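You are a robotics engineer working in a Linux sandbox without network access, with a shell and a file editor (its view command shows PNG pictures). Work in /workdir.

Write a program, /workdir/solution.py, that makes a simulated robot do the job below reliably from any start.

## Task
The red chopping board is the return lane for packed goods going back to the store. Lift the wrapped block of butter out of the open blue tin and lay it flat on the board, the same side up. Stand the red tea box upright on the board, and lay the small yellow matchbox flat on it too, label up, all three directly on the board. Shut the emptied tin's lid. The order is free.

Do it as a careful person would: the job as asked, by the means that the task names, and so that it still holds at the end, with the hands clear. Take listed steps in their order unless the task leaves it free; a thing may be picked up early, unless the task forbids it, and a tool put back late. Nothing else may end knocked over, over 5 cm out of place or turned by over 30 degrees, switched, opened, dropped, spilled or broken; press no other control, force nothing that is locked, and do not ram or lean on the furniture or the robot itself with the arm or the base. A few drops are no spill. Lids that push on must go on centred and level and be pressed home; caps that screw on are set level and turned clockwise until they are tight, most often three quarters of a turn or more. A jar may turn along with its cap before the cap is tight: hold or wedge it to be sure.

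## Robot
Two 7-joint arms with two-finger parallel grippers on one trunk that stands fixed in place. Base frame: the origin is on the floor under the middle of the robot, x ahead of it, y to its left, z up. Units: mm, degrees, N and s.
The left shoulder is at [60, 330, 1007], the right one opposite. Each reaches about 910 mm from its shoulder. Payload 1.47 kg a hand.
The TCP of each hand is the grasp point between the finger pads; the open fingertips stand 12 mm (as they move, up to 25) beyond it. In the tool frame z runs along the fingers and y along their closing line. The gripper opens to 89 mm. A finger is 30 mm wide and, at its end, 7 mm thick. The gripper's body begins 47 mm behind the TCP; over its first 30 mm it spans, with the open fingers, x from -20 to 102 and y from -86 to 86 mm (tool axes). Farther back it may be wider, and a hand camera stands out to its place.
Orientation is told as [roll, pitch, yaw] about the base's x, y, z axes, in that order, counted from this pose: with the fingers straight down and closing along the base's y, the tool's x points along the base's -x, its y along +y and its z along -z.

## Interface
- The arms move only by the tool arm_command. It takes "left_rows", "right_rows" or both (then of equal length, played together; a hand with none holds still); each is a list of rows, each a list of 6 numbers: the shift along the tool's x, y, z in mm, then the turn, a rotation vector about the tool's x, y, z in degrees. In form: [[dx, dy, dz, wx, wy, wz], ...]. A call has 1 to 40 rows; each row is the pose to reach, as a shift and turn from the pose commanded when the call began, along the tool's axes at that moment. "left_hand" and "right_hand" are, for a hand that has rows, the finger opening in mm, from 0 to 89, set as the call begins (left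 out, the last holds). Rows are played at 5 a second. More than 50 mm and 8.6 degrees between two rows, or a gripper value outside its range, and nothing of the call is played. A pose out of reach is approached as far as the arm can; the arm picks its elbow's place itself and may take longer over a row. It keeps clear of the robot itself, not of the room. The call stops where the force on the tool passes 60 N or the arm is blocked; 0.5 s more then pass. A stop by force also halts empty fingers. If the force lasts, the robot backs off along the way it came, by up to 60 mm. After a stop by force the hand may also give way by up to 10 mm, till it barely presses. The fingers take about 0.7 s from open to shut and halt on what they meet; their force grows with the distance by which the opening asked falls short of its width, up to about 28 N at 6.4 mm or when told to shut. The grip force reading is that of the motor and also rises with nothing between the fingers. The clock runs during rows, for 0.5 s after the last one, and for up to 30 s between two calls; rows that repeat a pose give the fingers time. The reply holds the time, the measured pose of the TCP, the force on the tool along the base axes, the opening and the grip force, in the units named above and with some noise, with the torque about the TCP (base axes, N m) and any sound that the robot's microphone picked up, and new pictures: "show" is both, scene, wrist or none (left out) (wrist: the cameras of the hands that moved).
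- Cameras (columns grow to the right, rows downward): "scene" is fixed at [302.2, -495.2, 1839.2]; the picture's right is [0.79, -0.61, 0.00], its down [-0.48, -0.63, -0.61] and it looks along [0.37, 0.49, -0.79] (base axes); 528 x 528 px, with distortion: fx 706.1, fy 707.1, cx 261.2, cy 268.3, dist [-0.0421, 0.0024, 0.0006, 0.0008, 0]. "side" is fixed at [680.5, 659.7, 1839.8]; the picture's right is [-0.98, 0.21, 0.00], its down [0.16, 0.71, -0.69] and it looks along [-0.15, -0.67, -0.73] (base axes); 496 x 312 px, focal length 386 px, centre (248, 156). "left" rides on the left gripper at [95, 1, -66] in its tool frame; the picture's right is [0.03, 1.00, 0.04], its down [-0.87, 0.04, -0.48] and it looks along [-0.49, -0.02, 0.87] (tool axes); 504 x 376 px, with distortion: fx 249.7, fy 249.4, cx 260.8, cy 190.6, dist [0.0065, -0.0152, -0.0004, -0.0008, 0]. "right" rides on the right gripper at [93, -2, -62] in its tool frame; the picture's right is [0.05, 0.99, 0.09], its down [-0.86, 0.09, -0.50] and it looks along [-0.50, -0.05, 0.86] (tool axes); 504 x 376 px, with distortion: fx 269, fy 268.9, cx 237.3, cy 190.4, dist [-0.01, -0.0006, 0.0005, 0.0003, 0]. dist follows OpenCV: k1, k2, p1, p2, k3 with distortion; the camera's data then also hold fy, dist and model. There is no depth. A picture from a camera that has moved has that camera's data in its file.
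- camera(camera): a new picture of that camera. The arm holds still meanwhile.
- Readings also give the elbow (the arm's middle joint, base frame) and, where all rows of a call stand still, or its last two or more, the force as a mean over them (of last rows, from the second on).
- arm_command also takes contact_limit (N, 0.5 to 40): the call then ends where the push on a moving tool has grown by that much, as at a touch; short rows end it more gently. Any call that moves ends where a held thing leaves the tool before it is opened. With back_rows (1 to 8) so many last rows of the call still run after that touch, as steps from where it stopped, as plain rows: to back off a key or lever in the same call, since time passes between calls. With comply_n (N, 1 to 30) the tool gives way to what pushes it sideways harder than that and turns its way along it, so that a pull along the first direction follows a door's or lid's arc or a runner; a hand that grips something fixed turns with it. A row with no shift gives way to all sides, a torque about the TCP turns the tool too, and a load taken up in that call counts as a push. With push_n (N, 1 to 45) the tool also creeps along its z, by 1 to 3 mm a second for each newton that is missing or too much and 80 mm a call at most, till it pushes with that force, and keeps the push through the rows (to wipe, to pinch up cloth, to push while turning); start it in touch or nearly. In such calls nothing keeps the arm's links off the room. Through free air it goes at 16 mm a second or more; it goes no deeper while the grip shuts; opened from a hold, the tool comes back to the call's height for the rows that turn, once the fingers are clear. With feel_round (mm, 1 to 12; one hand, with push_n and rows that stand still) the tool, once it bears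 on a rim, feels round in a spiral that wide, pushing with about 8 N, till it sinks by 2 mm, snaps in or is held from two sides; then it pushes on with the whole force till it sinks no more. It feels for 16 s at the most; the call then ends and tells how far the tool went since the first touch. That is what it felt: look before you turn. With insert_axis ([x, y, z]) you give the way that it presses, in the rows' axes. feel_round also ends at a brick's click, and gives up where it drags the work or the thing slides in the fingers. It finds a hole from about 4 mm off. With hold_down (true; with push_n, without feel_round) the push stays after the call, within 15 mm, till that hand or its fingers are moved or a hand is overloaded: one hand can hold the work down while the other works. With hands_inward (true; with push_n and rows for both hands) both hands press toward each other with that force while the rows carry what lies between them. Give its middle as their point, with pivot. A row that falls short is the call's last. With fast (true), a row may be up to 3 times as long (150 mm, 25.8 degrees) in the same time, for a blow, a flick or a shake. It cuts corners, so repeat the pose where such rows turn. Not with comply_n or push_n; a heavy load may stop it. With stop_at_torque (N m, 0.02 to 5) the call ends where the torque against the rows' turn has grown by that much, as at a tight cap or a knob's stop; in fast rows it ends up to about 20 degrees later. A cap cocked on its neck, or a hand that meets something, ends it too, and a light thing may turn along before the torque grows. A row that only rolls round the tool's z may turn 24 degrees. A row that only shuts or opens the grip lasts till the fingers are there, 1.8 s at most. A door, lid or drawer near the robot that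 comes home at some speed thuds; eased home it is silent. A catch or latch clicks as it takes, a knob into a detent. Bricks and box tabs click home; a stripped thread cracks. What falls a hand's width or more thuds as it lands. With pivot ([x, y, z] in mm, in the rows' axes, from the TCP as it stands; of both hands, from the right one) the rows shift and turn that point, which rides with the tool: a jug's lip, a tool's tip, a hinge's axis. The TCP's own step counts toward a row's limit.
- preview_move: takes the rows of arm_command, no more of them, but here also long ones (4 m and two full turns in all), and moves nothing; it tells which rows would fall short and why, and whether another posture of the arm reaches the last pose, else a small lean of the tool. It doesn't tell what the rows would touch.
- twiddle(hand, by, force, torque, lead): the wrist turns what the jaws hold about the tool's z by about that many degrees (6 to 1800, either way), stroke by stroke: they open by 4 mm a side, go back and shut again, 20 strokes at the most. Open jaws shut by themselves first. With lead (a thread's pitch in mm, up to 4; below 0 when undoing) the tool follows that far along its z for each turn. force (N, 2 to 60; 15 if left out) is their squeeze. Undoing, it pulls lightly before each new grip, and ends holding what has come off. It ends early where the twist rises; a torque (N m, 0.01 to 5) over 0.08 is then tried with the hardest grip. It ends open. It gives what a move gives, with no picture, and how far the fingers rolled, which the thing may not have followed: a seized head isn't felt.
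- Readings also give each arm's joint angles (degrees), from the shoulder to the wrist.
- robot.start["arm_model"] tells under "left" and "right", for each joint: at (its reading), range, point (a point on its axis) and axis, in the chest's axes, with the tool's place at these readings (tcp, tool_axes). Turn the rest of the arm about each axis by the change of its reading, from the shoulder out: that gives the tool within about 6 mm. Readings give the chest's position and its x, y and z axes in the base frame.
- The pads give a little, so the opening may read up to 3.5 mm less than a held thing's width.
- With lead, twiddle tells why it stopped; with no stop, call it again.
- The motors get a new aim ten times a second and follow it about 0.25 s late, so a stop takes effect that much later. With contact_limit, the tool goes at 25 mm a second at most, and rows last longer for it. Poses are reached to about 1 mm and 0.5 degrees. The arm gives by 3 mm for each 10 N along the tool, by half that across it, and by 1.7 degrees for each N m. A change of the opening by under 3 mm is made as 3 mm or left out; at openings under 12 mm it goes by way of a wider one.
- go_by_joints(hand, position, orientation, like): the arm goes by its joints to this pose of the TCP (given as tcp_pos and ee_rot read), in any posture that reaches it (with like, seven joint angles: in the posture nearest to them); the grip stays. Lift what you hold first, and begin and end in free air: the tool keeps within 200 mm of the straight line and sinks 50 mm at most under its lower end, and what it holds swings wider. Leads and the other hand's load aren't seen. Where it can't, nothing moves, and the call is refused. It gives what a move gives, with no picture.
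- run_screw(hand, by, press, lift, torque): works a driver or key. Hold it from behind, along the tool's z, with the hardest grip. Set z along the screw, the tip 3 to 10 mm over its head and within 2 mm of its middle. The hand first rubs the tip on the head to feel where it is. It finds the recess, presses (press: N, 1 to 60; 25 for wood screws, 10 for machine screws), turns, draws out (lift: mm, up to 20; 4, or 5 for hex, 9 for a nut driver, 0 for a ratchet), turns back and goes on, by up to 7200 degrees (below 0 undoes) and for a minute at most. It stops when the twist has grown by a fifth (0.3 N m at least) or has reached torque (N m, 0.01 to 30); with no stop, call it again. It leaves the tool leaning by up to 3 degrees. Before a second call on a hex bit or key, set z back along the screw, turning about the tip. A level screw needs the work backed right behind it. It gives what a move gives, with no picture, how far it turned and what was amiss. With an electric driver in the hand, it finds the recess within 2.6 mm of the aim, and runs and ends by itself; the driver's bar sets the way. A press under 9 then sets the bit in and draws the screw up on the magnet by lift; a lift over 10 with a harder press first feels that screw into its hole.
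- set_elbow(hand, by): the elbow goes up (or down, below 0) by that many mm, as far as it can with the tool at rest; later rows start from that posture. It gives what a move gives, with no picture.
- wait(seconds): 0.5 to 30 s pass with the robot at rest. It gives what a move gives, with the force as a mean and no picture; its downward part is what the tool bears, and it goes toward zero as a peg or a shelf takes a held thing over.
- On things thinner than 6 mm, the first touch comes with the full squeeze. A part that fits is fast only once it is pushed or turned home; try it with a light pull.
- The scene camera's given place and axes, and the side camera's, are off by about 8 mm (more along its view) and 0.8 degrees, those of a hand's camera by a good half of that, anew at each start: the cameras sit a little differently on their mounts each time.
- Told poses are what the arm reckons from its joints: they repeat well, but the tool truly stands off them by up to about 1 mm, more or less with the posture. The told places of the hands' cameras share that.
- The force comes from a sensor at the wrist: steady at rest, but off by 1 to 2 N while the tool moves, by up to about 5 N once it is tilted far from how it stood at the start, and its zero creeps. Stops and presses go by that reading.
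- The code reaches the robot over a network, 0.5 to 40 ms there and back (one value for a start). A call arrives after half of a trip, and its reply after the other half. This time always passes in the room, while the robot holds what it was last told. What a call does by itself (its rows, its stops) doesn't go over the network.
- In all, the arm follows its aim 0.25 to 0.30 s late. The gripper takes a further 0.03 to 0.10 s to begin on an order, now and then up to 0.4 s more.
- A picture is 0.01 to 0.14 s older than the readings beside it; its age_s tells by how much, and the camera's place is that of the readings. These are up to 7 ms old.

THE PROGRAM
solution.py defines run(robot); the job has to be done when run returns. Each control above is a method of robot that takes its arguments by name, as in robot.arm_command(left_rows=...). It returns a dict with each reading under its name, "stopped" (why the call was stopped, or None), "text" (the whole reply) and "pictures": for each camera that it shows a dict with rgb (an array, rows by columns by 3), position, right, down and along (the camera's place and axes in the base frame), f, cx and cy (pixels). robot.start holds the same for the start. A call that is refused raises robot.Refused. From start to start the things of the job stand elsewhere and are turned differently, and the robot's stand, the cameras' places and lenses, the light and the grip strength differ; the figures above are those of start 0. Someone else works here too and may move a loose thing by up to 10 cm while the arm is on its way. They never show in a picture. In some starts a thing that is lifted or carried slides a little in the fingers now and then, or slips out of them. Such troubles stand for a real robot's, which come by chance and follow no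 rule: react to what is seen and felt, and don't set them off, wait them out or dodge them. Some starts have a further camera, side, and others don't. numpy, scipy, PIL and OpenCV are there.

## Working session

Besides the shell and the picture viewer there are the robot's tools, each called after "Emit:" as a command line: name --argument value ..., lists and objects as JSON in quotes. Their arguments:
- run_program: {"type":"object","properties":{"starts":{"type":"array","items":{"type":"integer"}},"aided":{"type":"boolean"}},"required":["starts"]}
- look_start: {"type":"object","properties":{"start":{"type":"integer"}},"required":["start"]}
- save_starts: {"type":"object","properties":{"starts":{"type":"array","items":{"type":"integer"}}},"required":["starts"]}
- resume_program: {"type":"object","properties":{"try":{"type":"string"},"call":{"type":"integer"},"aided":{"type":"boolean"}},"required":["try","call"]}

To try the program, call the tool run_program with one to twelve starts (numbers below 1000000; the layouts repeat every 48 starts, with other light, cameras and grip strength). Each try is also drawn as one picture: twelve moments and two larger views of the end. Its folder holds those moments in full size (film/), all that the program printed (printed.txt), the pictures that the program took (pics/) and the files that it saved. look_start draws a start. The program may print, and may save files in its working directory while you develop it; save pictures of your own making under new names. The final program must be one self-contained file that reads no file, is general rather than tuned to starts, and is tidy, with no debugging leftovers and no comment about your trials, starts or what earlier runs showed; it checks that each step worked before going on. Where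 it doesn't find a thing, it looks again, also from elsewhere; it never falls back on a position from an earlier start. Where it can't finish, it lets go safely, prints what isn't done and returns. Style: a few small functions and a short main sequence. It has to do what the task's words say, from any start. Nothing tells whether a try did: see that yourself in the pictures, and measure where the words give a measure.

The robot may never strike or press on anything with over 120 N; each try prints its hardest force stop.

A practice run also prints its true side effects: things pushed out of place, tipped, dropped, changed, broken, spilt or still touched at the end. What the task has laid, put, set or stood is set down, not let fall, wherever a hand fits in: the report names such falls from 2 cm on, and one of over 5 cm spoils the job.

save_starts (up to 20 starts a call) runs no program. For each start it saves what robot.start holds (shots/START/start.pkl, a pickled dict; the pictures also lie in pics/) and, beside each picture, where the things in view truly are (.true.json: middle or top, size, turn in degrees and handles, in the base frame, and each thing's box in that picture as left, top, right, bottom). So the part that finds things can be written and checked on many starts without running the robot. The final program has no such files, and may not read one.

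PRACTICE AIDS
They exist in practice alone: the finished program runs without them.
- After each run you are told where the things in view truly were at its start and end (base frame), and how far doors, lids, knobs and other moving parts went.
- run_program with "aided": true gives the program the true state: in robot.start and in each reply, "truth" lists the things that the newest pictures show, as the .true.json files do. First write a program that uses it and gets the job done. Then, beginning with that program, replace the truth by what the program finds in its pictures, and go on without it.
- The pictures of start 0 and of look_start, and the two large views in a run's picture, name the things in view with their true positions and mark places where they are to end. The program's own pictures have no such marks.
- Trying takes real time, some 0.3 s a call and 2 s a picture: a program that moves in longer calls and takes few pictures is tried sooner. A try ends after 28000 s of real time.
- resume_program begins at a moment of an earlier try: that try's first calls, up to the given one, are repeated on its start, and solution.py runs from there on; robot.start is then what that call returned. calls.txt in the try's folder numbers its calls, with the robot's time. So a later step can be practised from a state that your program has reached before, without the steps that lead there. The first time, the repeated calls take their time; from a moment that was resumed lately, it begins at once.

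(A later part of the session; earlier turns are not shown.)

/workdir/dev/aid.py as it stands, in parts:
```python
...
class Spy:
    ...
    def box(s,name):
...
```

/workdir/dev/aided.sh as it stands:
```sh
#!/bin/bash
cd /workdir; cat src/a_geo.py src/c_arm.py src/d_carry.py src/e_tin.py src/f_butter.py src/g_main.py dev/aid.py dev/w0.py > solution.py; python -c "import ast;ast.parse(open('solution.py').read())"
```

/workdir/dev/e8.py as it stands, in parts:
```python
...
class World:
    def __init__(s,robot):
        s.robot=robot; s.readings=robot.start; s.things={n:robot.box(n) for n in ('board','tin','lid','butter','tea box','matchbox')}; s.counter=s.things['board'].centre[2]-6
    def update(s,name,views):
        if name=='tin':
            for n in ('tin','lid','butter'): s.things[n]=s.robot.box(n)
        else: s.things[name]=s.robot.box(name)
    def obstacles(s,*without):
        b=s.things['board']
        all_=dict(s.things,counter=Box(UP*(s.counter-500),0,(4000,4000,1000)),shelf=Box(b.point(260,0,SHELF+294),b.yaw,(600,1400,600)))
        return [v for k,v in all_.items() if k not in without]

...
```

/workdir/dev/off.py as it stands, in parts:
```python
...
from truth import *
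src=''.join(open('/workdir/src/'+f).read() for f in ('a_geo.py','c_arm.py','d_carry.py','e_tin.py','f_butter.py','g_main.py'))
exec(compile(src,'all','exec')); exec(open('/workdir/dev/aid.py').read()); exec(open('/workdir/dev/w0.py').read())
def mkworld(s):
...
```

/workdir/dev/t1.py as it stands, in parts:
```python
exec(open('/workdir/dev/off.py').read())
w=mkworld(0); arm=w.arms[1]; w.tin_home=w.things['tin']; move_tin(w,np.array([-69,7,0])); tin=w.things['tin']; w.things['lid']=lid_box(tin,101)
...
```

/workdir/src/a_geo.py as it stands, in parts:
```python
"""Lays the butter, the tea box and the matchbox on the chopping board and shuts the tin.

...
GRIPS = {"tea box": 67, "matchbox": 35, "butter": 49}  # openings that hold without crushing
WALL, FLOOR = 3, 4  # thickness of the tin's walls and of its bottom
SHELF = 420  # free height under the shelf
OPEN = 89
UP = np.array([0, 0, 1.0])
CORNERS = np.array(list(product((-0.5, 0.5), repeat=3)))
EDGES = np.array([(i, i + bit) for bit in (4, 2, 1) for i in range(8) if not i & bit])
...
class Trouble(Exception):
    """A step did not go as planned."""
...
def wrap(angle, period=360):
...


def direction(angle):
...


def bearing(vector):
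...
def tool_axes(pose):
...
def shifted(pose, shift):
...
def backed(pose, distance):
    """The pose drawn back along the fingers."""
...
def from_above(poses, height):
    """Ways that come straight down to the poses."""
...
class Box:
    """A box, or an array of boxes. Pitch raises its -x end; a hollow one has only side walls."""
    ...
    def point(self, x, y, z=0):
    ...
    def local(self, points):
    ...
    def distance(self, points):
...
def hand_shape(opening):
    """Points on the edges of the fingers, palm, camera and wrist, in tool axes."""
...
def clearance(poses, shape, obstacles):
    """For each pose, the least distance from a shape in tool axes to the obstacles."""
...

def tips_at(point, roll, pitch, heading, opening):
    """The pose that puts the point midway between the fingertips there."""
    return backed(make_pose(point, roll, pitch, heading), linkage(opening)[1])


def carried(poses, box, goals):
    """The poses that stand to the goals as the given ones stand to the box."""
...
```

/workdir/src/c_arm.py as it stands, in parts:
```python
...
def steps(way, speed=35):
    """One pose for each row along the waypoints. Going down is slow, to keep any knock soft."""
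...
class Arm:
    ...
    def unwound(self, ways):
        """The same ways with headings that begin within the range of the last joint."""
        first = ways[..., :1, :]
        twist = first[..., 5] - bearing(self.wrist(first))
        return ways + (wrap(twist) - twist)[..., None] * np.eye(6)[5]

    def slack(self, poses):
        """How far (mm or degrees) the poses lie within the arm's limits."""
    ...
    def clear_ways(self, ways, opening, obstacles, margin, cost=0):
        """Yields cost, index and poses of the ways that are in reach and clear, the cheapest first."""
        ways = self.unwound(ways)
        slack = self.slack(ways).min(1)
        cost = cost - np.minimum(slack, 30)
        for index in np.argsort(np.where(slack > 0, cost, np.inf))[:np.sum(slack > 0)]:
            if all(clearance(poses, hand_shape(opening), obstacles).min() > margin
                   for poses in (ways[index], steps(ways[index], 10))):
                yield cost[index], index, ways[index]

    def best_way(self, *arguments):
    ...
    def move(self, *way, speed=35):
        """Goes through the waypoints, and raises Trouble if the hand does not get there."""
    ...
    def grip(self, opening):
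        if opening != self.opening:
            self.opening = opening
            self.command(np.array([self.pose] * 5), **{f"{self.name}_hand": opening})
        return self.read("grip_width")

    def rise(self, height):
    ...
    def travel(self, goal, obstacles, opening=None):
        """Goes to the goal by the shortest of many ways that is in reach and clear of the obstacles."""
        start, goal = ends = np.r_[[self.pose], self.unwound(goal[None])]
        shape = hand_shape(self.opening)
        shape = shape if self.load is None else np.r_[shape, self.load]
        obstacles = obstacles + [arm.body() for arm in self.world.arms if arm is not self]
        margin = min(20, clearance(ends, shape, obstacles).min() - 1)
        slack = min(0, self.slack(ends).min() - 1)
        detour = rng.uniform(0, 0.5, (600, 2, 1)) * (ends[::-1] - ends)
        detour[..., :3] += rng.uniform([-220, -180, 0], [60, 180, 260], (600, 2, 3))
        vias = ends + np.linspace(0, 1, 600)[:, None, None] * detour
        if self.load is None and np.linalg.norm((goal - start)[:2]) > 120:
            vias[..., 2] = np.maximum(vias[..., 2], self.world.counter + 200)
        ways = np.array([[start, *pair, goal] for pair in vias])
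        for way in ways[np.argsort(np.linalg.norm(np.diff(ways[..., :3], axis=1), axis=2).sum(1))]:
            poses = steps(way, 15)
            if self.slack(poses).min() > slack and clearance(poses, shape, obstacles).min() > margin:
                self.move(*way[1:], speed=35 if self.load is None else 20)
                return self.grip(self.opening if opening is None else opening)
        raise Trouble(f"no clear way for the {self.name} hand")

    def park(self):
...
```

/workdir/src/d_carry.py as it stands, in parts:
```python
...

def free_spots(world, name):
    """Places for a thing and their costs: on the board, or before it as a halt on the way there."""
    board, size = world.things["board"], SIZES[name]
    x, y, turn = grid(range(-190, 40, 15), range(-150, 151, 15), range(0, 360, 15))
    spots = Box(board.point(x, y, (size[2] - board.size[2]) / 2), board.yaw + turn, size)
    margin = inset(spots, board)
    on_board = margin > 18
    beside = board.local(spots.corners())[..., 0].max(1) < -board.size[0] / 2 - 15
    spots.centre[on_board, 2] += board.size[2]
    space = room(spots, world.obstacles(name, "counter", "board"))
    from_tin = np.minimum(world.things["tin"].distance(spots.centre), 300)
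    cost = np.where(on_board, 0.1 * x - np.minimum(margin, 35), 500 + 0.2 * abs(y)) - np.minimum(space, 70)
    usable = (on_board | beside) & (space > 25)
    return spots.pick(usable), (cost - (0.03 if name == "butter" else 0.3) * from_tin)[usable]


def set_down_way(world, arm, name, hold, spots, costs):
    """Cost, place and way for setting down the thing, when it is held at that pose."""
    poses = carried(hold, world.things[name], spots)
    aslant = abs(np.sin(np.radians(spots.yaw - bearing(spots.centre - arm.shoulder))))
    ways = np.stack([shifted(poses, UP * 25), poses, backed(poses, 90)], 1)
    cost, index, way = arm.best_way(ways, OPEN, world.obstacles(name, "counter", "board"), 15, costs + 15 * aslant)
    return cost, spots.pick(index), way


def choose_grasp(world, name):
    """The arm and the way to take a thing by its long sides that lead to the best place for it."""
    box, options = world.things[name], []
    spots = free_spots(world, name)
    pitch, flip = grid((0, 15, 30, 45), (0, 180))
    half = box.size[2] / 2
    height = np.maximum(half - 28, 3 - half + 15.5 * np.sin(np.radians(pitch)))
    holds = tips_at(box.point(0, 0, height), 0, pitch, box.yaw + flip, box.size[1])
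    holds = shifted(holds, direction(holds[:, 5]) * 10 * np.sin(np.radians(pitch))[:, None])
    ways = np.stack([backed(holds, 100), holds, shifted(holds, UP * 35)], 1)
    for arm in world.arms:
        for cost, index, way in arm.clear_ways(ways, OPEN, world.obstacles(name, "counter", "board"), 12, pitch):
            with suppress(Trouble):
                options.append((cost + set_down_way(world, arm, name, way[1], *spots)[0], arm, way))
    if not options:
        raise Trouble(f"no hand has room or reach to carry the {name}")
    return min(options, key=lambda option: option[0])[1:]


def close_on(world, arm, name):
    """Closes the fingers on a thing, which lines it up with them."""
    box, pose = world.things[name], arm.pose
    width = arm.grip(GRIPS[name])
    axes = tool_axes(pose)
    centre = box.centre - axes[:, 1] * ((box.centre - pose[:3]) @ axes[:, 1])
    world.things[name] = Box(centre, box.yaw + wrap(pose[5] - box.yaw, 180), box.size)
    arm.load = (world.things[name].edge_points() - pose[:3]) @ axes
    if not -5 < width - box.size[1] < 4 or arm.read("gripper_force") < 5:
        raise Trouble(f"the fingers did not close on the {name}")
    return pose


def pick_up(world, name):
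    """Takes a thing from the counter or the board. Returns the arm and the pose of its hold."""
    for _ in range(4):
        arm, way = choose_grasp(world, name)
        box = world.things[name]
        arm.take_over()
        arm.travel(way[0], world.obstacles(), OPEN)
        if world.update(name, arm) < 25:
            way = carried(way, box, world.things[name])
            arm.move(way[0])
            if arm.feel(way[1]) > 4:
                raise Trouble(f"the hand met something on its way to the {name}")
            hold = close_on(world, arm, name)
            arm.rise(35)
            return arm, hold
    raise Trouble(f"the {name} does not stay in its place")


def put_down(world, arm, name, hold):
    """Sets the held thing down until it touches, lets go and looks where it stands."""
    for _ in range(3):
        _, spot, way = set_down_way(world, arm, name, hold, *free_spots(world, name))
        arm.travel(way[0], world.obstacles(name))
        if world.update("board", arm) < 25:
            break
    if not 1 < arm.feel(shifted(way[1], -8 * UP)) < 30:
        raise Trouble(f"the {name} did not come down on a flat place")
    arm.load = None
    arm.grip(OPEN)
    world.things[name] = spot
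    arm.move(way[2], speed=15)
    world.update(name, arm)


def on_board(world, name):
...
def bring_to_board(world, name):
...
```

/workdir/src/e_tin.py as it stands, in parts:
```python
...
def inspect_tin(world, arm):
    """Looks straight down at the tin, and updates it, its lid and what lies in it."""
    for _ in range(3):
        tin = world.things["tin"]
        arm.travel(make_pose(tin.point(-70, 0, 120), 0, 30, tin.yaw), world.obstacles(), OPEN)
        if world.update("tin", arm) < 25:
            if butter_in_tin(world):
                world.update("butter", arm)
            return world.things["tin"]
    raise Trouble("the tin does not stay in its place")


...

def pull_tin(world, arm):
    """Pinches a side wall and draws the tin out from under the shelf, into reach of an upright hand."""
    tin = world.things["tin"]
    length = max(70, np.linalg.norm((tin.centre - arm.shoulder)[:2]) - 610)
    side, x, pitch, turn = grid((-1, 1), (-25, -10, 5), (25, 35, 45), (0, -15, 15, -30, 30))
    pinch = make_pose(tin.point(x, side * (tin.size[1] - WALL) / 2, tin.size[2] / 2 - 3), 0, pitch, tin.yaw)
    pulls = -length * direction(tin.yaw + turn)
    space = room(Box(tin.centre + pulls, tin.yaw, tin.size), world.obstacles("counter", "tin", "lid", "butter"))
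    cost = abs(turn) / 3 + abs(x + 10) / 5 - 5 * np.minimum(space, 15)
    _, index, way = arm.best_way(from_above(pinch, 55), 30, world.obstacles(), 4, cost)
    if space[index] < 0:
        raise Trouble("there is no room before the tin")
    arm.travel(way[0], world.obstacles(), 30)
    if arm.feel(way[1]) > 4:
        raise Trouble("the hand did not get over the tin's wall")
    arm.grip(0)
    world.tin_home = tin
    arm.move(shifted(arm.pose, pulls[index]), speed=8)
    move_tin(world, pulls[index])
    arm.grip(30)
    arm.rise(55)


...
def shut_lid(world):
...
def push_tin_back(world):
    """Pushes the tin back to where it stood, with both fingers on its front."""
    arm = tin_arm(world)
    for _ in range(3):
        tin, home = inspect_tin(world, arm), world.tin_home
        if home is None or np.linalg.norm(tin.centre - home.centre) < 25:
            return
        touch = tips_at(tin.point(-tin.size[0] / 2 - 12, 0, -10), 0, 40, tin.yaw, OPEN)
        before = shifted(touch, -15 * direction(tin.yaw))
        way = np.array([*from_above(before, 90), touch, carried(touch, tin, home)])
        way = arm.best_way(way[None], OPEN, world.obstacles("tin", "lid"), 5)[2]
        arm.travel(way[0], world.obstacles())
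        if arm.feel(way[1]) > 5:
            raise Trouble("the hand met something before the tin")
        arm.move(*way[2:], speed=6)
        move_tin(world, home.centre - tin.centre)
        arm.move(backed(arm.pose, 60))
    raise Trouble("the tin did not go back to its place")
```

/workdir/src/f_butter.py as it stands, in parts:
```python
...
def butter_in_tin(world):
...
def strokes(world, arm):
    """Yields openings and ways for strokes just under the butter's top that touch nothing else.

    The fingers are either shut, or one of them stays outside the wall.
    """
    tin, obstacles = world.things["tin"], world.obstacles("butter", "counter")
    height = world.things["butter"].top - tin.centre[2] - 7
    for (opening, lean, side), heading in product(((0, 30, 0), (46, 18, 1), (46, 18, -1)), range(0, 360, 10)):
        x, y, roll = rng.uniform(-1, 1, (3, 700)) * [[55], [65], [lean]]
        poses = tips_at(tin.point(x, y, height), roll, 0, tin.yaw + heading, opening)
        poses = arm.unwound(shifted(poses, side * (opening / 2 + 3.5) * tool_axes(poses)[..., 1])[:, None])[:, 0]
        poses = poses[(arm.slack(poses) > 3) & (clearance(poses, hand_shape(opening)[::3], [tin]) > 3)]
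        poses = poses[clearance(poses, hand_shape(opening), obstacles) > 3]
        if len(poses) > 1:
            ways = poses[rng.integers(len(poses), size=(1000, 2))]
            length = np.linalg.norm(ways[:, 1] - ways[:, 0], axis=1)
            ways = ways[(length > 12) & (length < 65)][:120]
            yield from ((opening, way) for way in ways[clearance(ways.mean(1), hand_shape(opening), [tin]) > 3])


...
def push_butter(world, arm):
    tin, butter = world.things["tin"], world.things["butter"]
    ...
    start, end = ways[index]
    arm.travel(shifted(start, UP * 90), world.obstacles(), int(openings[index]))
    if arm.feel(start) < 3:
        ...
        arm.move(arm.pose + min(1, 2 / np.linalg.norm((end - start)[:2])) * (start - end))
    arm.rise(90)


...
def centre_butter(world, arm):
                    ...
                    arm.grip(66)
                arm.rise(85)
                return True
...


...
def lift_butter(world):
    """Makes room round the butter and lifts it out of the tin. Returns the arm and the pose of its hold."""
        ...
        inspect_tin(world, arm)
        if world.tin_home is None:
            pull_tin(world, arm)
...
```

```bash
cd /workdir && python - <<'E'
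import re
def sub(f,*pairs):
    s=open('src/'+f).read()
    for a,b in pairs:
        assert s.count(a)==1,(f,a,s.count(a)); s=s.replace(a,b)
    open('src/'+f,'w').write(s)
open('dev/sub.py','w').write('''def sub(f,*pairs):
    f=f if '/' in f else '/workdir/src/'+f
    s=open(f).read()
    for a,b in pairs:
        assert s.count(a)==1,(f,a,s.count(a)); s=s.replace(a,b)
    open(f,'w').write(s)
''')
sub('a_geo.py',('def tips_at(','''def is_clear(ways, shape, obstacles, margin):
    """For each way (an array of poses), whether the shape keeps that margin at all its poses."""
    clear = np.ones(len(ways), bool)
    for points in (shape[::11], shape):
        if clear.any():
            clear[clear] = clearance(ways[clear], points, obstacles).min(1) > margin
    return clear


def tips_at('''))
sub('c_arm.py',('''        for index in np.argsort(np.where(slack > 0, cost, np.inf))[:np.sum(slack > 0)]:
            if all(clearance(poses, hand_shape(opening), obstacles).min() > margin
                   for poses in (ways[index], steps(ways[index], 10))):
                yield cost[index], index, ways[index]
''','''        order = np.flatnonzero(slack > 0)[np.argsort(cost[slack > 0])]
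        for batch in np.array_split(order, len(order) // 100 + 1):
            for index in batch[is_clear(ways[batch], hand_shape(opening), obstacles, margin)]:
                if is_clear(steps(ways[index], 10)[None], hand_shape(opening), obstacles, margin):
                    yield cost[index], index, ways[index]
'''),
('''        margin = min(20, clearance(ends, shape, obstacles).min() - 1)
''','''        margins = np.minimum((20, 8), clearance(ends, shape, obstacles).min() - 1)
'''),
('''        for way in ways[np.argsort(np.linalg.norm(np.diff(ways[..., :3], axis=1), axis=2).sum(1))]:
            poses = steps(way, 15)
            if self.slack(poses).min() > slack and clearance(poses, shape, obstacles).min() > margin:
''','''        lengths = np.linalg.norm(np.diff(ways[..., :3], axis=1), axis=2).sum(1)
        for margin, way in product(margins, ways[np.argsort(lengths)]):
            poses = steps(way, 15)
            if self.slack(poses).min() > slack and is_clear(poses[None], shape, obstacles, margin):
'''))
sub('d_carry.py',('''    half = box.size[2] / 2
    height = np.maximum(half - 28, 3 - half + 15.5 * np.sin(np.radians(pitch)))
    holds = tips_at(box.point(0, 0, height), 0, pitch, box.yaw + flip, box.size[1])
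    holds = shifted(holds, direction(holds[:, 5]) * 10 * np.sin(np.radians(pitch))[:, None])
    ways = np.stack([backed(holds, 100), holds, shifted(holds, UP * 35)], 1)
''','''    half, (cos, sin, _) = box.size[2] / 2, direction(pitch).T
    height = np.maximum(half - 42 * cos, 3 - half) + 15.5 * sin
    holds = tips_at(box.point(np.where(flip, -10, 10) * sin, 0, height), 0, pitch, box.yaw + flip, box.size[1])
    ways = np.stack([backed(holds, 100), holds, shifted(holds, UP * LIFT)], 1)
'''),('arm.rise(35)','arm.rise(LIFT)'),('shifted(poses, UP * 25)','shifted(poses, UP * (LIFT - 12))'),
('''    if not 1 < arm.feel(shifted(way[1], -8 * UP)) < 30:
        raise Trouble(f"the {name} did not come down on a flat place")
''','''    if arm.feel(shifted(way[1], -20 * UP)) < 2:
        raise Trouble(f"the {name} did not touch down")
'''),('arm.move(way[2], speed=15)','arm.move(backed(arm.pose, 90), speed=15)'))
sub('a_geo.py',('OPEN = 89\n','OPEN = 89\nLIFT = 45  # how high things are carried\n'))
sub('e_tin.py',('''def pull_tin(world, arm):
    """Pinches a side wall and draws the tin out from under the shelf, into reach of an upright hand."""
    tin = world.things["tin"]
    length = max(70, np.linalg.norm((tin.centre - arm.shoulder)[:2]) - 610)
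''','''def pull_needed(world, arm):
    """How far the tin has to come forward to be clear of the shelf and in reach of an upright hand."""
    centre = world.things["tin"].centre
    return max(np.linalg.norm((centre - arm.shoulder)[:2]) - 605, 75 - world.fixtures["shelf"].distance(centre + 600 * UP))


def pull_tin(world, arm):
    """Pinches a side wall and draws the tin forward."""
    tin, length = world.things["tin"], pull_needed(world, arm)
'''),('    world.tin_home = tin\n','    world.tin_home = world.tin_home or tin\n'),
('world.obstacles("tin", "lid"), 5)','world.obstacles("tin", "lid", "butter"), 5)'))
sub('f_butter.py',('if world.tin_home is None:','if pull_needed(world, arm) > 20:'),
('''        poses = arm.unwound(shifted(poses, side * (opening / 2 + 3.5) * tool_axes(poses)[..., 1])[:, None])[:, 0]
        poses = poses[(arm.slack(poses) > 3) & (clearance(poses, hand_shape(opening)[::3], [tin]) > 3)]
        poses = poses[clearance(poses, hand_shape(opening), obstacles) > 3]
''','''        ways = arm.unwound(from_above(shifted(poses, side * (opening / 2 + 3.5) * tool_axes(poses)[..., 1]), 85))
        ways = ways[(arm.slack(ways).min(1) > 3) & is_clear(ways[:, 1:], hand_shape(opening), [tin], 3)]
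        poses = ways[is_clear(ways, hand_shape(opening), obstacles, 3), 1]
'''),
('ways[clearance(ways.mean(1), hand_shape(opening), [tin]) > 3])','ways[is_clear(ways.mean(1)[:, None], hand_shape(opening), [tin], 3)])'),
('shifted(start, UP * 90)','shifted(start, UP * 85)'),('    arm.rise(90)','    arm.rise(85)'))
s=open('dev/w0.py').read()
i,j=s.index('    def obstacles'),s.index('def _tr')
s=s[:i]+'''    def obstacles(s,*without): return [v for k,v in {**s.things,**s.fixtures}.items() if k not in without]
def fixtures(board, tin, counter):
    foot = np.r_[tin.centre[:2], counter]
    yaw = board.yaw + wrap(bearing(board.point(-50, 0) - foot) - 90 - board.yaw, 180)
    return {"counter": Box(foot - 500 * UP, 0, (4000, 4000, 1000)),
            "shelf": Box(foot + 300 * direction(yaw) + (SHELF + 300) * UP, yaw, (600, 2000, 600)),
            "back row": Box(foot + 260 * direction(board.yaw), board.yaw, (260, 450, 700))}
'''+s[j:]
s=s.replace("s.tin_home=None","s.tin_home=None; s.fixtures={'c':Box(400*UP,0,(4000,4000,1000))}").replace("        s.counter=s.things['board'].centre[2]-6\n","        s.counter=s.things['board'].centre[2]-6\n        if 'shelf' not in s.fixtures: s.fixtures=fixtures(s.things['board'],s.things['tin'],s.counter)\n")
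s=s.replace("        r=f(*a,**k)\n","        if a[0].robot.n>420: raise SystemExit('too long')\n        r=f(*a,**k)\n")
open('dev/w0.py','w').write(s)
s=open('dev/off.py').read().replace("    return w","    w.fixtures=fixtures(w.things['board'],w.things['tin'],w.counter)\n    return w"); open('dev/off.py','w').write(s)
E
cat > dev/t3.py <<'E'
# kinematic dry run of the plans on the saved layouts
exec(open('/workdir/dev/off.py').read())
exec(compile(src,'all','exec'))
class FArm(Arm):
    pose=None
    def command(s,poses,**o):
        s.pose=poses[-1].copy(); s.world.rows+=len(poses)
    def feel(s,goal,limit=3):
        d=20 if s.load is not None else 0
        s.pose=shifted(goal,UP*d); return d
    def read(s,k): return {'grip_width':s.opening+2,'gripper_force':10}[k]
for st in map(int,sys.argv[1:]) if sys.argv[1:] else [s for s in range(36) if s!=7]:
    w=mkworld(st); w.rows=0; w.arms=[FArm(w,'left'),FArm(w,'right')]; t0=time.time(); out=[]
    for a in w.arms: a.pose=np.array([430.,350*a.side,1215,0,45,-15*a.side])
    w.update=lambda n,a:0
    _pd=globals().get('_pd',put_down)
    def put_down(world,arm,name,hold):
        _pd(world,arm,name,hold); out.append('%s:%s%.0f%s'%(name[0],arm.name[0].upper(),hold[4],np.round(world.things['board'].local(world.things[name].centre)[:2]).astype(int)))
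    try:
        tin=w.things['tin']; b=w.things['butter']; w.things['butter']=Box(tin.point(0,0,-28),tin.yaw+np.copysign(39,wrap(b.yaw-tin.yaw,180)),b.size)
        for n in ('tea box','matchbox','butter'): step=n; bring_to_board(w,n)
        out.append('pull %.0f'%np.linalg.norm(w.things['tin'].centre-w.tin_home.centre))
        step='lid'; shut_lid(w); step='back'; push_tin_back(w); step='park'
        for a in w.arms: a.park()
    except Trouble as e: out.append('TROUBLE %s %s'%(step,e))
    print(st,*out,'rows',w.rows,'%.0fs'%(time.time()-t0),flush=True)
E
timeout 550 python dev/t3.py
```

```text
0 t:L30[-10  75] m:L15[-55 -60] b:R0[-190 -120] b:L0[-190    0] b:L0[-190    0] b:L0[-190    0] TROUBLE butter the butter did not get onto the board rows 498 3s
1 t:L30[ 5 90] m:L15[-55 -75] b:L0[-190   15] b:L0[-190   15] b:L0[-190   15] b:L0[-190   15] TROUBLE butter the butter did not get onto the board rows 381 3s
2 t:L30[-10  45] m:L30[-55 -90] b:L0[-190    0] b:L0[-190    0] b:L0[-190    0] b:L0[-190    0] TROUBLE butter the butter did not get onto the board rows 461 4s
3 t:L30[ 5 90] m:L15[-70 -30] b:R0[-190   15] b:R0[-190   15] b:R0[-190   15] b:R0[-190   15] TROUBLE butter the butter did not get onto the board rows 471 4s
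4 t:L45[-10 105] m:L15[-55 -30] b:R0[-190 -135] b:L0[-190    0] b:L30[ -25 -120] pull 118 rows 705 3s
5 t:L30[-10 105] m:L15[-55 -30] b:R0[-190  -45] b:L15[ -40 -120] pull 75 rows 594 2s
6 t:L30[-10 105] m:L15[-55 -30] b:L0[-190    0] b:L30[  20 -105] pull 75 rows 498 3s
8 t:L15[-25 120] m:L15[-55 -15] b:R0[-190 -120] b:L30[ -40 -120] pull 75 rows 582 2s
9 t:L30[-10  45] m:L30[-55 -75] b:R0[-190 -105] b:R15[-190   15] b:L0[-190   15] b:L0[-190   15] TROUBLE butter the butter did not get onto the board rows 476 3s
10 t:L30[-10 105] m:L30[-55 -30] b:R0[-190  -30] b:R45[ -25 -120] pull 75 rows 499 2s
11 t:L30[-25 120] m:L30[-55 -15] b:R0[-190 -135] b:R30[ -40 -120] pull 76 rows 529 2s
12 t:L30[-10  45] m:L15[-55 -90] b:R0[-190 -150] b:L0[-190    0] b:L0[-190    0] b:L0[-190    0] TROUBLE butter the butter did not get onto the board rows 499 3s
13 t:L30[-10 105] m:L15[-55 -30] b:R0[-190  -30] b:R15[ -10 -120] pull 75 rows 520 2s
14 t:R30[-10  60] m:R15[ -10 -120] b:R0[-190  -45] b:R0[-190  -45] b:R0[-190  -45] b:R0[-190  -45] TROUBLE butter the butter did not get onto the board rows 396 3s
15 t:L30[  5 105] m:L15[-55 -30] b:R0[-190  -60] b:L30[ -25 -120] pull 75 rows 578 2s
16 t:L30[-10 105] m:L15[-55 -30] b:R0[-190 -105] b:L30[ -25 -120] pull 83 rows 622 2s
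17 t:L30[ 5 30] m:L15[ -40 -105] b:R0[-190  -75] b:L0[-190    0] b:L0[-190    0] b:L0[-190    0] TROUBLE butter the butter did not get onto the board rows 424 3s
18 t:L15[-25 120] m:L15[-40 -15] b:R0[-190 -120] b:R30[ -40 -120] pull 76 rows 540 2s
19 t:R30[ 5 75] m:R15[ -70 -105] b:R0[-190    0] b:R0[-190    0] b:R0[-190    0] b:R0[-190    0] TROUBLE butter the butter did not get onto the board rows 337 2s
20 t:L30[-10  75] m:L30[-55 -60] b:R0[-190  -90] b:L0[-190    0] b:L0[-190    0] b:L0[-190    0] TROUBLE butter the butter did not get onto the board rows 423 3s
21 t:L30[-10  60] m:L15[-55 -75] b:R0[-190 -135] b:L0[-190    0] b:L0[-190    0] b:L0[-190    0] TROUBLE butter the butter did not get onto the board rows 422 3s
22 t:L30[ 5 45] m:L15[-55 -75] b:R0[-190 -150] b:L0[-190    0] b:L0[-190    0] b:L0[-190    0] TROUBLE butter the butter did not get onto the board rows 501 3s
23 t:L30[-10 105] m:L15[-55 -30] b:R0[-190 -150] b:L15[ -25 -120] pull 75 rows 596 2s
24 t:L30[-10  90] m:L15[-55 -45] b:R0[-190  -90] b:R30[  20 -120] pull 75 rows 545 2s
25 t:L45[-10 105] m:L30[-55 -30] b:R0[-190  -45] b:R30[  20 -105] pull 75 rows 451 2s
26 t:L30[ 5 90] m:L15[-55 -30] b:R0[-190  -60] b:R30[ -40 -120] pull 75 rows 482 2s
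27 t:L15[-25 120] m:L15[-55 -15] b:R0[-190 -135] b:R30[ -40 -120] pull 75 rows 459 2s
28 t:L15[-25 120] m:L15[-55 -15] b:R0[-190  -60] b:R15[ -40 -120] pull 75 rows 555 2s
29 t:R45[-10 -30] m:L30[-55 120] b:R0[-190 -150] b:L0[-190   15] b:L0[-190   15] b:L0[-190   15] TROUBLE butter the butter did not get onto the board rows 512 3s
30 t:L30[ 5 90] m:L30[-55 -30] b:R0[-190  -75] b:R30[ -10 -120] pull 92 rows 478 2s
31 t:R30[-10  30] m:R15[-70 135] b:R0[-190   15] b:R30[  20 -105] pull 75 TROUBLE back the right hand has no room or reach rows 478 2s
32 t:L30[-10 105] m:L15[-55 -30] b:R0[-190 -150] b:L15[ -40 -120] pull 75 rows 603 2s
33 t:L15[-10 -60] m:L15[-55  75] b:R0[-190 -135] b:L0[-190    0] b:L0[-190    0] b:L0[-190    0] TROUBLE butter the butter did not get onto the board rows 506 3s
34 t:L15[-25 120] m:L15[-55 -15] b:R0[-190  -75] b:L30[ -40 -120] pull 75 rows 521 2s
35 t:L15[-25 120] m:L15[-55 -15] b:R0[-190  -75] b:L30[ -40 -120] pull 114 rows 516 2s
```

```bash
cd /workdir && python - <<'E'
exec(open('dev/sub.py').read())
sub('a_geo.py',('WALL, FLOOR','LANES = {"tea box": 120, "matchbox": -20, "butter": -120}  # along the board, away from the tin\nWALL, FLOOR'))
sub('d_carry.py',('def free_spots(world, name):','def free_spots(world, name, halt_cost):'),
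('''    from_tin = np.minimum(world.things["tin"].distance(spots.centre), 300)
    cost = np.where(on_board, 0.1 * x - np.minimum(margin, 35), 500 + 0.2 * abs(y)) - np.minimum(space, 70)
''','''    astray = abs(y + LANES[name] * np.sign(board.local(world.things["tin"].centre)[1]))
    cost = np.where(on_board, astray + 0.2 * abs(x + 40) + np.maximum(30 - margin, 0), halt_cost + 0.1 * astray)
'''),
('(cost - (0.03 if name == "butter" else 0.3) * from_tin)[usable]','(cost - 0.5 * np.minimum(space, 90))[usable]'),
('def choose_grasp(world, name):','def choose_grasp(world, name, spots):'),('    spots = free_spots(world, name)\n',''),
('"counter", "board"), 12, pitch)','"counter", "board"), 12, pitch / 2)'),
('def pick_up(world, name):','def pick_up(world, name, spots):'),('choose_grasp(world, name)\n','choose_grasp(world, name, spots)\n'),
('def put_down(world, arm, name, hold):','def put_down(world, arm, name, hold, spots):'),
('''    for _ in range(3):
        _, spot, way = set_down_way(world, arm, name, hold, *free_spots(world, name))
        arm.travel(way[0], world.obstacles(name))
''','''    for _ in range(3):
        _, spot, way = set_down_way(world, arm, name, hold, *spots())
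        arm.travel(way[0], world.obstacles(name))
'''),('box, options = world.things[name], []','box, spots, options = world.things[name], spots(), []'),
('''    for _ in range(4):
        if on_board(world, name):
            return
        arm, hold = lift_butter(world) if name == "butter" and butter_in_tin(world) else pick_up(world, name)
        put_down(world, arm, name, hold)
    raise Trouble(f"the {name} did not get onto the board")
''','''    for halt_cost in (70, 500, 500):
        if not on_board(world, name):
            spots = partial(free_spots, world, name, halt_cost)
            arm, hold = lift_butter(world) if name == "butter" and butter_in_tin(world) else pick_up(world, name, spots)
            put_down(world, arm, name, hold, spots)
    if not on_board(world, name):
        raise Trouble(f"the {name} did not get onto the board")
'''))
s=open('src/d_carry.py').read()
s=s.replace('            spots = partial(free_spots, world, name, halt_cost)\n','').replace('pick_up(world, name, spots)','pick_up(world, name, halt_cost)').replace('choose_grasp(world, name, spots)','choose_grasp(world, name, halt_cost)').replace('put_down(world, arm, name, hold, spots)','put_down(world, arm, name, hold, halt_cost)').replace('spots()','free_spots(world, name, halt_cost)')
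open('src/d_carry.py','w').write(s)
sub('e_tin.py',('''        touch = tips_at(tin.point(-tin.size[0] / 2 - 12, 0, -10), 0, 40, tin.yaw, OPEN)
        before = shifted(touch, -15 * direction(tin.yaw))
        way = np.array([*from_above(before, 90), touch, carried(touch, tin, home)])
        way = arm.best_way(way[None], OPEN, world.obstacles("tin", "lid", "butter"), 5)[2]
''','''        pitch = np.array([35, 25, 15])
        touch = tips_at(tin.point(-tin.size[0] / 2 - 13, 0, -10), 0, pitch, tin.yaw, OPEN)
        before = shifted(touch, -15 * direction(tin.yaw))
        ways = np.stack([shifted(before, 90 * UP), before, touch, carried(touch, tin, home)], 1)
        way = arm.best_way(ways, OPEN, world.obstacles("tin", "lid", "butter"), 5, -pitch)[2]
'''))
sub('/workdir/dev/t3.py',('def put_down(world,arm,name,hold):','def put_down(world,arm,name,hold,h):'),('_pd(world,arm,name,hold)','_pd(world,arm,name,hold,h)'))
E
timeout 550 python dev/t3.py
```

```text
0 t:L30[-25 120] m:L15[-40 -15] b:R0[-190 -150] b:L15[ -40 -120] pull 75 rows 612 2s
1 t:L30[-25 120] TROUBLE matchbox no hand has room or reach to carry the matchbox rows 64 1s
2 t:L30[-25 120] m:L30[-40 -15] b:L0[-190 -120] b:L15[ -40 -120] pull 75 rows 546 3s
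3 t:L30[ 20 120] m:L15[-70 -15] b:R0[-190 -120] b:R30[ -40 -120] pull 75 rows 556 2s
4 t:L45[-25 120] m:L15[-40 -30] b:R0[-190 -135] b:L0[-190 -105] b:R45[ -40 -120] pull 118 rows 666 3s
5 t:L30[-25 120] m:L15[-40 -30] b:R0[-190 -135] b:R15[ -40 -120] pull 75 rows 531 2s
6 t:L30[-25 120] m:L15[-40 -15] b:L0[-190 -105] b:L30[ -40 -120] pull 75 rows 452 2s
8 t:L15[-25 120] m:L15[-55 -30] b:R0[-190 -135] b:R45[ -40 -120] pull 75 rows 557 2s
9 t:L30[-25 120] m:L30[-40 -15] b:R0[-190 -120] b:R30[ -40 -120] pull 75 rows 536 2s
10 t:L30[-25 120] m:L30[-40 -30] b:R0[-190 -120] b:R0[-190 -120] b:R0[-190 -120] TROUBLE butter the butter did not get onto the board rows 322 2s
11 t:L30[-25 120] m:L30[-40 -30] b:R0[-190 -135] b:L45[ -40 -120] pull 76 rows 589 2s
12 t:L30[-25 120] m:L15[-40 -15] b:R0[-190 -150] b:L15[ -40 -120] pull 81 rows 598 2s
13 t:L30[-25 120] m:L15[-40 -30] b:R0[-190 -150] b:R15[ -40 -120] pull 75 rows 529 2s
14 t:R45[-25 120] m:R15[-40 -30] b:R0[-190 -120] b:R30[  20 -120] pull 75 rows 517 2s
15 t:L30[ 20 120] m:L15[-40 -30] b:R0[-190 -120] b:R15[ -40 -120] pull 75 rows 516 2s
16 t:L30[-25 120] m:L15[-40 -15] b:R0[-190 -135] b:R30[ -40 -120] pull 83 rows 540 2s
17 t:L30[ 20 120] m:L15[-40 -30] b:R0[-190 -150] b:R15[ -40 -120] pull 75 rows 464 3s
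18 t:L15[-25 120] m:L15[-40 -15] b:R0[-190 -120] b:R30[ -40 -120] pull 76 rows 537 2s
19 t:R30[-25 120] m:R15[-40 -15] b:R0[-190 -105] b:R0[-190 -105] b:R0[-190 -105] TROUBLE butter the butter did not get onto the board rows 323 2s
20 t:L30[-25 120] m:L30[-40 -15] b:R0[-190 -150] b:L15[ -40 -120] pull 75 rows 506 2s
21 t:L30[-25 120] m:L15[-40 -15] b:R0[-190 -150] b:L15[ -40 -120] pull 75 rows 526 2s
22 t:L15[-25 120] m:L15[-40 -15] b:R0[-190 -150] b:L0[-190 -120] b:L0[-190 -120] TROUBLE butter the butter did not get onto the board rows 454 3s
23 t:L30[-25 120] m:L15[-40 -30] b:R0[-190 -150] b:L45[ -40 -120] pull 75 rows 577 2s
24 t:L30[-25 120] m:L15[-55 -30] b:R0[-190 -120] b:L45[  20 -120] pull 75 rows 599 2s
25 t:L30[-25 120] m:L30[-40 -30] b:R0[-190 -120] b:R0[-190 -120] b:R0[-190 -120] TROUBLE butter the butter did not get onto the board rows 322 2s
26 t:L30[-25 120] m:L15[-55 -15] b:R0[-190 -120] b:R0[-190 -120] b:R0[-190 -120] TROUBLE butter the butter did not get onto the board rows 341 3s
27 t:L15[-25 120] m:L15[-55 -15] b:R0[-190 -135] b:R30[ -40 -120] pull 75 rows 455 2s
28 t:L15[-25 120] m:L15[-40 -15] b:R0[-190 -150] b:R30[ -40 -120] pull 75 rows 516 2s
29 t:R45[-190   75] t:L45[-25 120] m:L30[-40 -15] b:R0[-190 -150] b:L30[ -40 -120] pull 113 rows 654 3s
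30 t:L30[-25 120] m:L30[-40 -30] b:R0[-190 -135] b:R45[ -40 -120] pull 92 rows 461 2s
31 t:R30[-25 120] m:R15[-40 -30] b:R0[-190 -120] b:R15[   5 -120] pull 75 rows 518 2s
32 t:L30[-25 120] m:L15[-40 -15] b:R0[-190 -150] b:L15[ -40 -120] pull 75 rows 603 2s
33 t:R15[-190  -60] t:L30[-25 120] m:L15[-40 -15] b:R0[-190 -150] b:L15[ -40 -120] pull 93 rows 666 3s
34 t:L15[-25 120] m:L15[-55 -15] b:R0[-190  -90] b:L30[ -40 -120] pull 75 rows 510 2s
35 t:L15[-25 120] m:L15[-55 -15] b:R0[-190 -105] b:L30[ -40 -120] pull 114 rows 518 2s
```

```bash
cd /workdir && python - <<'E'
exec(open('dev/sub.py').read())
sub('a_geo.py',('"matchbox": -20, "butter": -120}','"matchbox": -5, "butter": -95}'),
('LANES =','LOOSE = {"tea box": 89, "matchbox": 60, "butter": 76}  # openings that pass round the thing\nLANES ='))
sub('d_carry.py',('arm.best_way(ways, OPEN, world.obstacles(name, "counter", "board"), 15,','arm.best_way(ways, LOOSE[name], world.obstacles(name, "counter", "board"), 11,'),
('arm.clear_ways(ways, OPEN, world.obstacles(name, "counter", "board"), 12,','arm.clear_ways(ways, LOOSE[name], world.obstacles(name, "counter", "board"), 8,'),
('            arm.move(way[0])\n','            arm.move(way[0])\n            arm.grip(LOOSE[name])\n'),
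('    arm.grip(OPEN)\n','    arm.grip(LOOSE[name])\n'),('speed=15)\n','speed=15)\n    arm.grip(OPEN)\n'))
sub('c_arm.py',('np.diff(ways[..., :3], axis=1), axis=2)','np.diff(ways[..., :3], axis=1) * [1, 1, 4], axis=2)'),
('[60, 180, 260], (600, 2, 3))\n','[60, 180, 260], (600, 2, 3))\n        detour[::2, :, 2] = 0\n'))
E
timeout 550 python dev/t3.py
```

```text
0 t:L30[-25 120] m:L15[-40 -15] b:R0[-190 -150] b:L15[ -40 -105] pull 75 rows 630 2s
1 t:L30[-25 120] TROUBLE matchbox no hand has room or reach to carry the matchbox rows 62 1s
2 t:L30[-25 120] m:L30[-40 -15] b:L0[-190  -90] b:L15[ -40 -105] pull 75 rows 548 2s
3 t:L30[ 20 120] m:L15[-70   0] b:R0[-190 -120] b:R30[-40 -90] pull 75 rows 576 3s
4 t:L45[-25 120] m:L15[-40 -15] b:R0[-190 -135] b:L30[ -25 -105] pull 118 rows 661 2s
5 t:L30[-25 120] m:L15[-40 -15] b:R0[-190 -135] b:L15[ -25 -105] pull 75 rows 614 2s
6 t:L30[-25 120] m:L15[-40 -15] b:L0[-190 -105] b:L15[ -40 -105] pull 75 rows 476 2s
8 t:L15[-25 120] m:L15[-40 -15] b:R0[-190 -120] b:L15[ -40 -105] pull 75 rows 615 2s
9 t:L30[-25 120] m:L30[-40   0] b:R0[-190 -120] b:L30[-40 -90] pull 75 rows 601 2s
10 t:L30[-25 120] m:L30[-40 -15] b:R0[-190  -90] b:R15[ -40 -105] pull 75 rows 472 2s
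11 t:L30[-25 120] m:L30[-40 -15] b:R0[-190 -135] b:R30[ -40 -105] pull 76 rows 548 2s
12 t:L30[-25 120] m:L15[-40 -15] b:R0[-190 -150] b:L15[ -40 -105] pull 81 rows 603 2s
13 t:L30[-25 120] m:L15[-40 -15] b:R0[-190 -150] b:R15[ -40 -105] pull 75 rows 573 3s
14 t:R45[-25 120] m:R15[-40 -15] b:R0[-190 -105] b:R30[  5 -90] pull 75 rows 541 2s
15 t:L30[ 20 120] m:L15[-40 -15] b:R0[-190  -90] b:L15[ -40 -105] pull 75 rows 638 2s
16 t:L30[-25 120] m:L15[-40 -15] b:R0[-190 -120] b:L30[ -25 -105] pull 83 rows 613 2s
17 t:L30[ 20 120] m:L15[-40 -15] b:R0[-190 -150] b:L15[ -25 -105] pull 75 rows 561 3s
18 t:L15[-25 120] m:L15[-40 -15] b:R0[-190 -120] b:R30[ -40 -105] pull 76 rows 557 2s
19 t:R30[-25 120] m:R15[-40   0] b:R0[-190  -75] b:R0[-190  -75] b:R0[-190  -75] TROUBLE butter the butter did not get onto the board rows 353 2s
20 t:L30[-25 120] m:L30[-40 -15] b:R0[-190 -150] b:L15[ -40 -105] pull 75 rows 531 2s
21 t:L30[-25 120] m:L15[-40 -15] b:R0[-190 -150] b:L15[ -40 -105] pull 75 rows 533 3s
22 t:L15[-25 120] m:L15[-40 -15] b:R0[-190 -150] b:L0[-190 -120] b:L0[-190 -120] TROUBLE butter the butter did not get onto the board rows 488 3s
23 t:L30[-25 120] m:L15[-40 -15] b:R0[-190 -150] b:L15[ -40 -105] pull 75 rows 602 2s
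24 t:L30[-25 120] m:L15[-55 -15] b:R0[-190 -120] b:L30[ -40 -105] pull 75 rows 619 3s
25 t:L30[-25 120] m:L30[-40 -15] b:R0[-190  -90] b:R15[ -40 -105] pull 75 rows 473 2s
26 t:L30[-25 120] m:L15[-55 -15] b:R0[-190 -120] b:R30[ -40 -105] pull 75 rows 483 2s
27 t:L15[-25 120] m:L15[-55   0] b:R0[-190 -135] b:L30[-40 -90] pull 75 rows 530 2s
28 t:L15[-25 120] m:L15[-40 -15] b:R0[-190 -135] b:L30[ -40 -105] pull 75 rows 597 2s
29 t:R45[-190   75] t:L45[-25 120] m:L30[-40 -15] b:R0[-190 -150] b:L30[ -40 -105] pull 113 rows 673 3s
30 t:L30[-25 120] m:L30[-40 -15] b:R0[-190  -90] b:R30[ -40 -105] pull 92 rows 496 2s
31 t:R30[-25 120] m:R15[-40 -15] b:R0[-190 -105] b:R30[ 35 -90] pull 75 rows 558 3s
32 t:L30[-25 120] m:L15[-40 -15] b:R0[-190 -150] b:L15[ -40 -105] pull 75 rows 625 3s
33 t:R15[-190  -60] t:L30[-25 120] m:L15[-40 -15] b:R0[-190 -150] b:L15[ -40 -105] pull 93 rows 704 3s
34 t:L15[-25 120] m:L15[-55   0] b:R0[-190  -90] b:L30[-40 -90] pull 75 rows 536 2s
35 t:L15[-25 120] m:L15[-55 -15] b:R0[-190 -105] b:R30[ -40 -105] pull 114 rows 489 2s
```

```bash
cd /workdir && cat > dev/t4.py <<'E'
exec(open('/workdir/dev/t3.py').read())
name=step; box=w.things[name]; B=w.things['board']
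for k,v in w.things.items(): print(k,B.local(v.centre),'%.0f'%wrap(v.yaw-B.yaw))
for arm in w.arms:
  print('shoulder',B.local(arm.shoulder))
  for pitch in (0,15,30,45):
    for flip in (0,180):
        h=tips_at(box.point(0,0,0),0,pitch,box.yaw+flip,box.size[1]); way=arm.unwound(np.stack([backed(h,100),h]))
        c={k:clearance(way,hand_shape(LOOSE[name]),[v]).min() for k,v in {**w.things,**w.fixtures}.items() if k not in (name,'counter','board')}
        k=min(c,key=c.get); print(arm.name,pitch,flip,arm.slack(way),k,'%.0f'%c[k])
E
for s in 1 19 22; do python dev/t4.py $s; done
```

```text
1 t:L30[-25 120] TROUBLE matchbox no hand has room or reach to carry the matchbox rows 62 1s
board [0. 0. 0.] 0
tin [ -20.9 -343.    44. ] 17
lid [  56.  -319.6  159.2] 17
butter [ -20.9 -343.    16. ] 56
tea box [-25. 120.  66.] 0
matchbox [-75.5 242.2   2. ] -119
shoulder [-502.1  -34.9  103. ]
left 0 0 [26. 26.] shelf -2
left 0 180 [131.9 150. ] shelf -2
left 15 0 [21.7 22.7] shelf 0
left 15 180 [143.9 145.8] tea box 8
left 30 0 [-19.9  20.2] shelf 31
left 30 180 [135.8 140.7] tea box -13
left 45 0 [-83.1  -0.1] tea box 62
left 45 180 [126.  135.1] tea box -18
shoulder [-899.3 -562.   103. ]
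right 0 0 [-466.6 -446.6] shelf -2
right 0 180 [-466.6 -446.6] shelf -2
right 15 0 [-560.1 -517. ] shelf 0
right 15 180 [-372.4 -378.5] tea box 8
right 30 0 [-647.3 -584.9] shelf 31
right 30 180 [-284.6 -318.2] tea box -13
right 45 0 [-724.  -646.4] tea box 62
right 45 180 [-211.5 -271.5] tea box -18
19 t:R30[-25 120] m:R15[-40   0] b:R0[-190  -75] b:R0[-190  -75] b:R0[-190  -75] TROUBLE butter the butter did not get onto the board rows 350 3s
board [0. 0. 0.] 0
tin [-173.7 -295.8   44. ] -5
lid [ -93.6 -302.3  159.2] -5
butter [-190.  -75.   12.] -135
tea box [-25. 120.  66.] 0
matchbox [-40.  -0.  14.] 30
shoulder [-934.1  217.3  101. ]
left 0 0 [-133.7 -103.4] tin 61
left 0 180 [-133.7 -103.4] matchbox 75
left 15 0 [-172.9 -133.2] shelf 20
left 15 180 [-96.1 -75.5] tin 65
left 30 0 [-211.3 -162.9] shelf 29
left 30 180 [-63.2 -51.5] tin 42
left 45 0 [-246.4 -190.4] tea box 9
left 45 180 [-37.5 -33. ] tin 18
shoulder [-574.6 -336.2  101. ]
right 0 0 [8.8 8.8] tin 61
right 0 180 [162.9 167.2] matchbox 75
right 15 0 [7.  7.4] shelf 20
right 15 180 [164.4 165.3] tin 65
right 30 0 [2.3 6.4] shelf 29
right 30 180 [135.9 162.8] tin 42
right 45 0 [-63.3   5.7] tea box 9
right 45 180 [ 64.4 130.5] tin 18
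22 t:L15[-25 120] m:L15[-40 -15] b:R0[-190 -150] b:L0[-190 -120] b:L0[-190 -120] TROUBLE butter the butter did not get onto the board rows 491 3s
board [0. 0. 0.] 0
tin [-169.8 -354.1   44. ] 4
lid [ -92.6 -348.6  159.8] 4
butter [-190. -120.   12.] -45
tea box [-25. 120.  66.] 0
matchbox [-40. -15.  14.] -15
shoulder [-658.8  219.8  103. ]
left 0 0 [ 67.4 108.5] matchbox 64
left 0 180 [7.1 7.1] matchbox 64
left 15 0 [162.6 167.7] matchbox 59
left 15 180 [-22.1   6.1] shelf 12
left 30 0 [164.8 166.2] matchbox 74
left 30 180 [-102.8  -28.5] lid 15
left 45 0 [161.7 164.6] matchbox 74
left 45 180 [-172.6  -87.2] back row -20
shoulder [-750.7 -433.7  103. ]
right 0 0 [11.1 48.3] matchbox 64
right 0 180 [11.1 48.3] matchbox 64
right 15 0 [35.2 66.7] matchbox 59
right 15 180 [-16.   27.4] shelf 12
right 30 0 [54.6 81.2] matchbox 74
right 30 180 [-43.9   5.6] lid 15
right 45 0 [67.6 86.6] matchbox 74
right 45 180 [-70.9 -15.8] back row -20
```

```bash
cd /workdir && python - <<'E'
exec(open('dev/sub.py').read())
sub('/workdir/dev/w0.py',('Box(foot + 260 * direction(board.yaw), board.yaw, (260, 450, 700))','Box(foot + 440 * direction(yaw), yaw, (600, 2000, 1000))'))
sub('d_carry.py',('backed(holds, 100)','backed(holds, 72 + half / 2)'),('backed(poses, 90)','backed(poses, 75)'),('backed(arm.pose, 90)','backed(arm.pose, 75)'))
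E
timeout 550 python dev/t3.py | grep -c TROUBLE; dev/aided.sh
```

```text
8
```

Emit:
run_program --starts '[0]' --aided true

```text
start 0: the program ran to its end; ended at 338 s after 179 calls; force stops 0; side effects: none; picture: runs/022_start0/film.png
truly, at the start (base frame, mm): butter middle [696.0, -201.0, 924.0], turned 56.0 degrees; chopping board middle [757.0, 155.0, 908.0], turned 172.0 degrees; tea box middle [519.0, -134.0, 962.0], turned 106.0 degrees; matchbox middle [497.0, 220.0, 910.0], turned -96.0 degrees; pantry tin lid middle [763.0, -198.0, 1069.0], turned to 88.6 degrees (shut 0.0, open 105.0); matchbox tray middle [497.0, 220.0, 907.0], slid to 0.0 (shut 0.0, open 38.0)
truly, at the end (base frame, mm): butter middle [702.0, 57.0, 932.0], turned 172.0 degrees; chopping board middle [757.0, 155.0, 908.0], turned 172.0 degrees; tea box middle [764.0, 276.0, 974.0], turned 172.0 degrees; matchbox middle [715.0, 146.0, 922.0], turned 172.0 degrees; pantry tin lid middle [697.0, -191.0, 1006.0], turned to -0.0 degrees (shut 0.0, open 105.0); mate cup middle [511.0, 494.0, 949.0], turned 174.0 degrees; pantry tin middle [697.0, -191.0, 952.0], turned -96.0 degrees; coffee cup middle [820.0, 302.0, 1397.0], turned -149.0 degrees; kettle lid middle [603.0, 717.0, 1052.0], turned -179.0 degrees
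truly, parts that move: pantry tin lid turns from 0 (shut) to 105 (open) degrees: 88.6 at the start, -0 to 100.8 on the way, -0 at the end; matchbox tray slides from 0 (shut) to 38 (open) mm: 0 at the start, 0 to 0 on the way, 0 at the end
touch error 0.6
bring_to_board: the hand met something on its way to the tea box
pick_up tea box t=55 call 32
  tea box moved 15
put_down left tea box t=65 call 39
pick_up matchbox t=82 call 47
put_down left matchbox t=94 call 56
   butter [ -0.3 -10.3] 62 tin [ 697.4 -190.8] -6 lid 89
pull_tin right t=116 call 67
   butter [-0.4 -9.3] 62 tin [ 622.4 -182.8] -6 lid 89
open_lid right t=132 call 77
   butter [-0.4 -9.3] 62 tin [ 622.4 -182.8] -6 lid 100
push_butter right t=158 call 88
   butter [ 0.6 -9.2] 62 tin [ 622.4 -182.8] -6 lid 100
push_butter right t=190 call 101
   butter [-16.1  10.5] 64 tin [ 618.6 -180.5] -7 lid 101
push_butter right t=216 call 112
   butter [3.1 3. ] 49 tin [ 618.6 -180.5] -7 lid 101
grasp_butter right t=235 call 121
put_down right butter t=253 call 133
pick_up butter t=274 call 142
put_down left butter t=285 call 151
   heard click
shut_lid t=322 call 166
push_tin_back t=335 call 174
Done.
```

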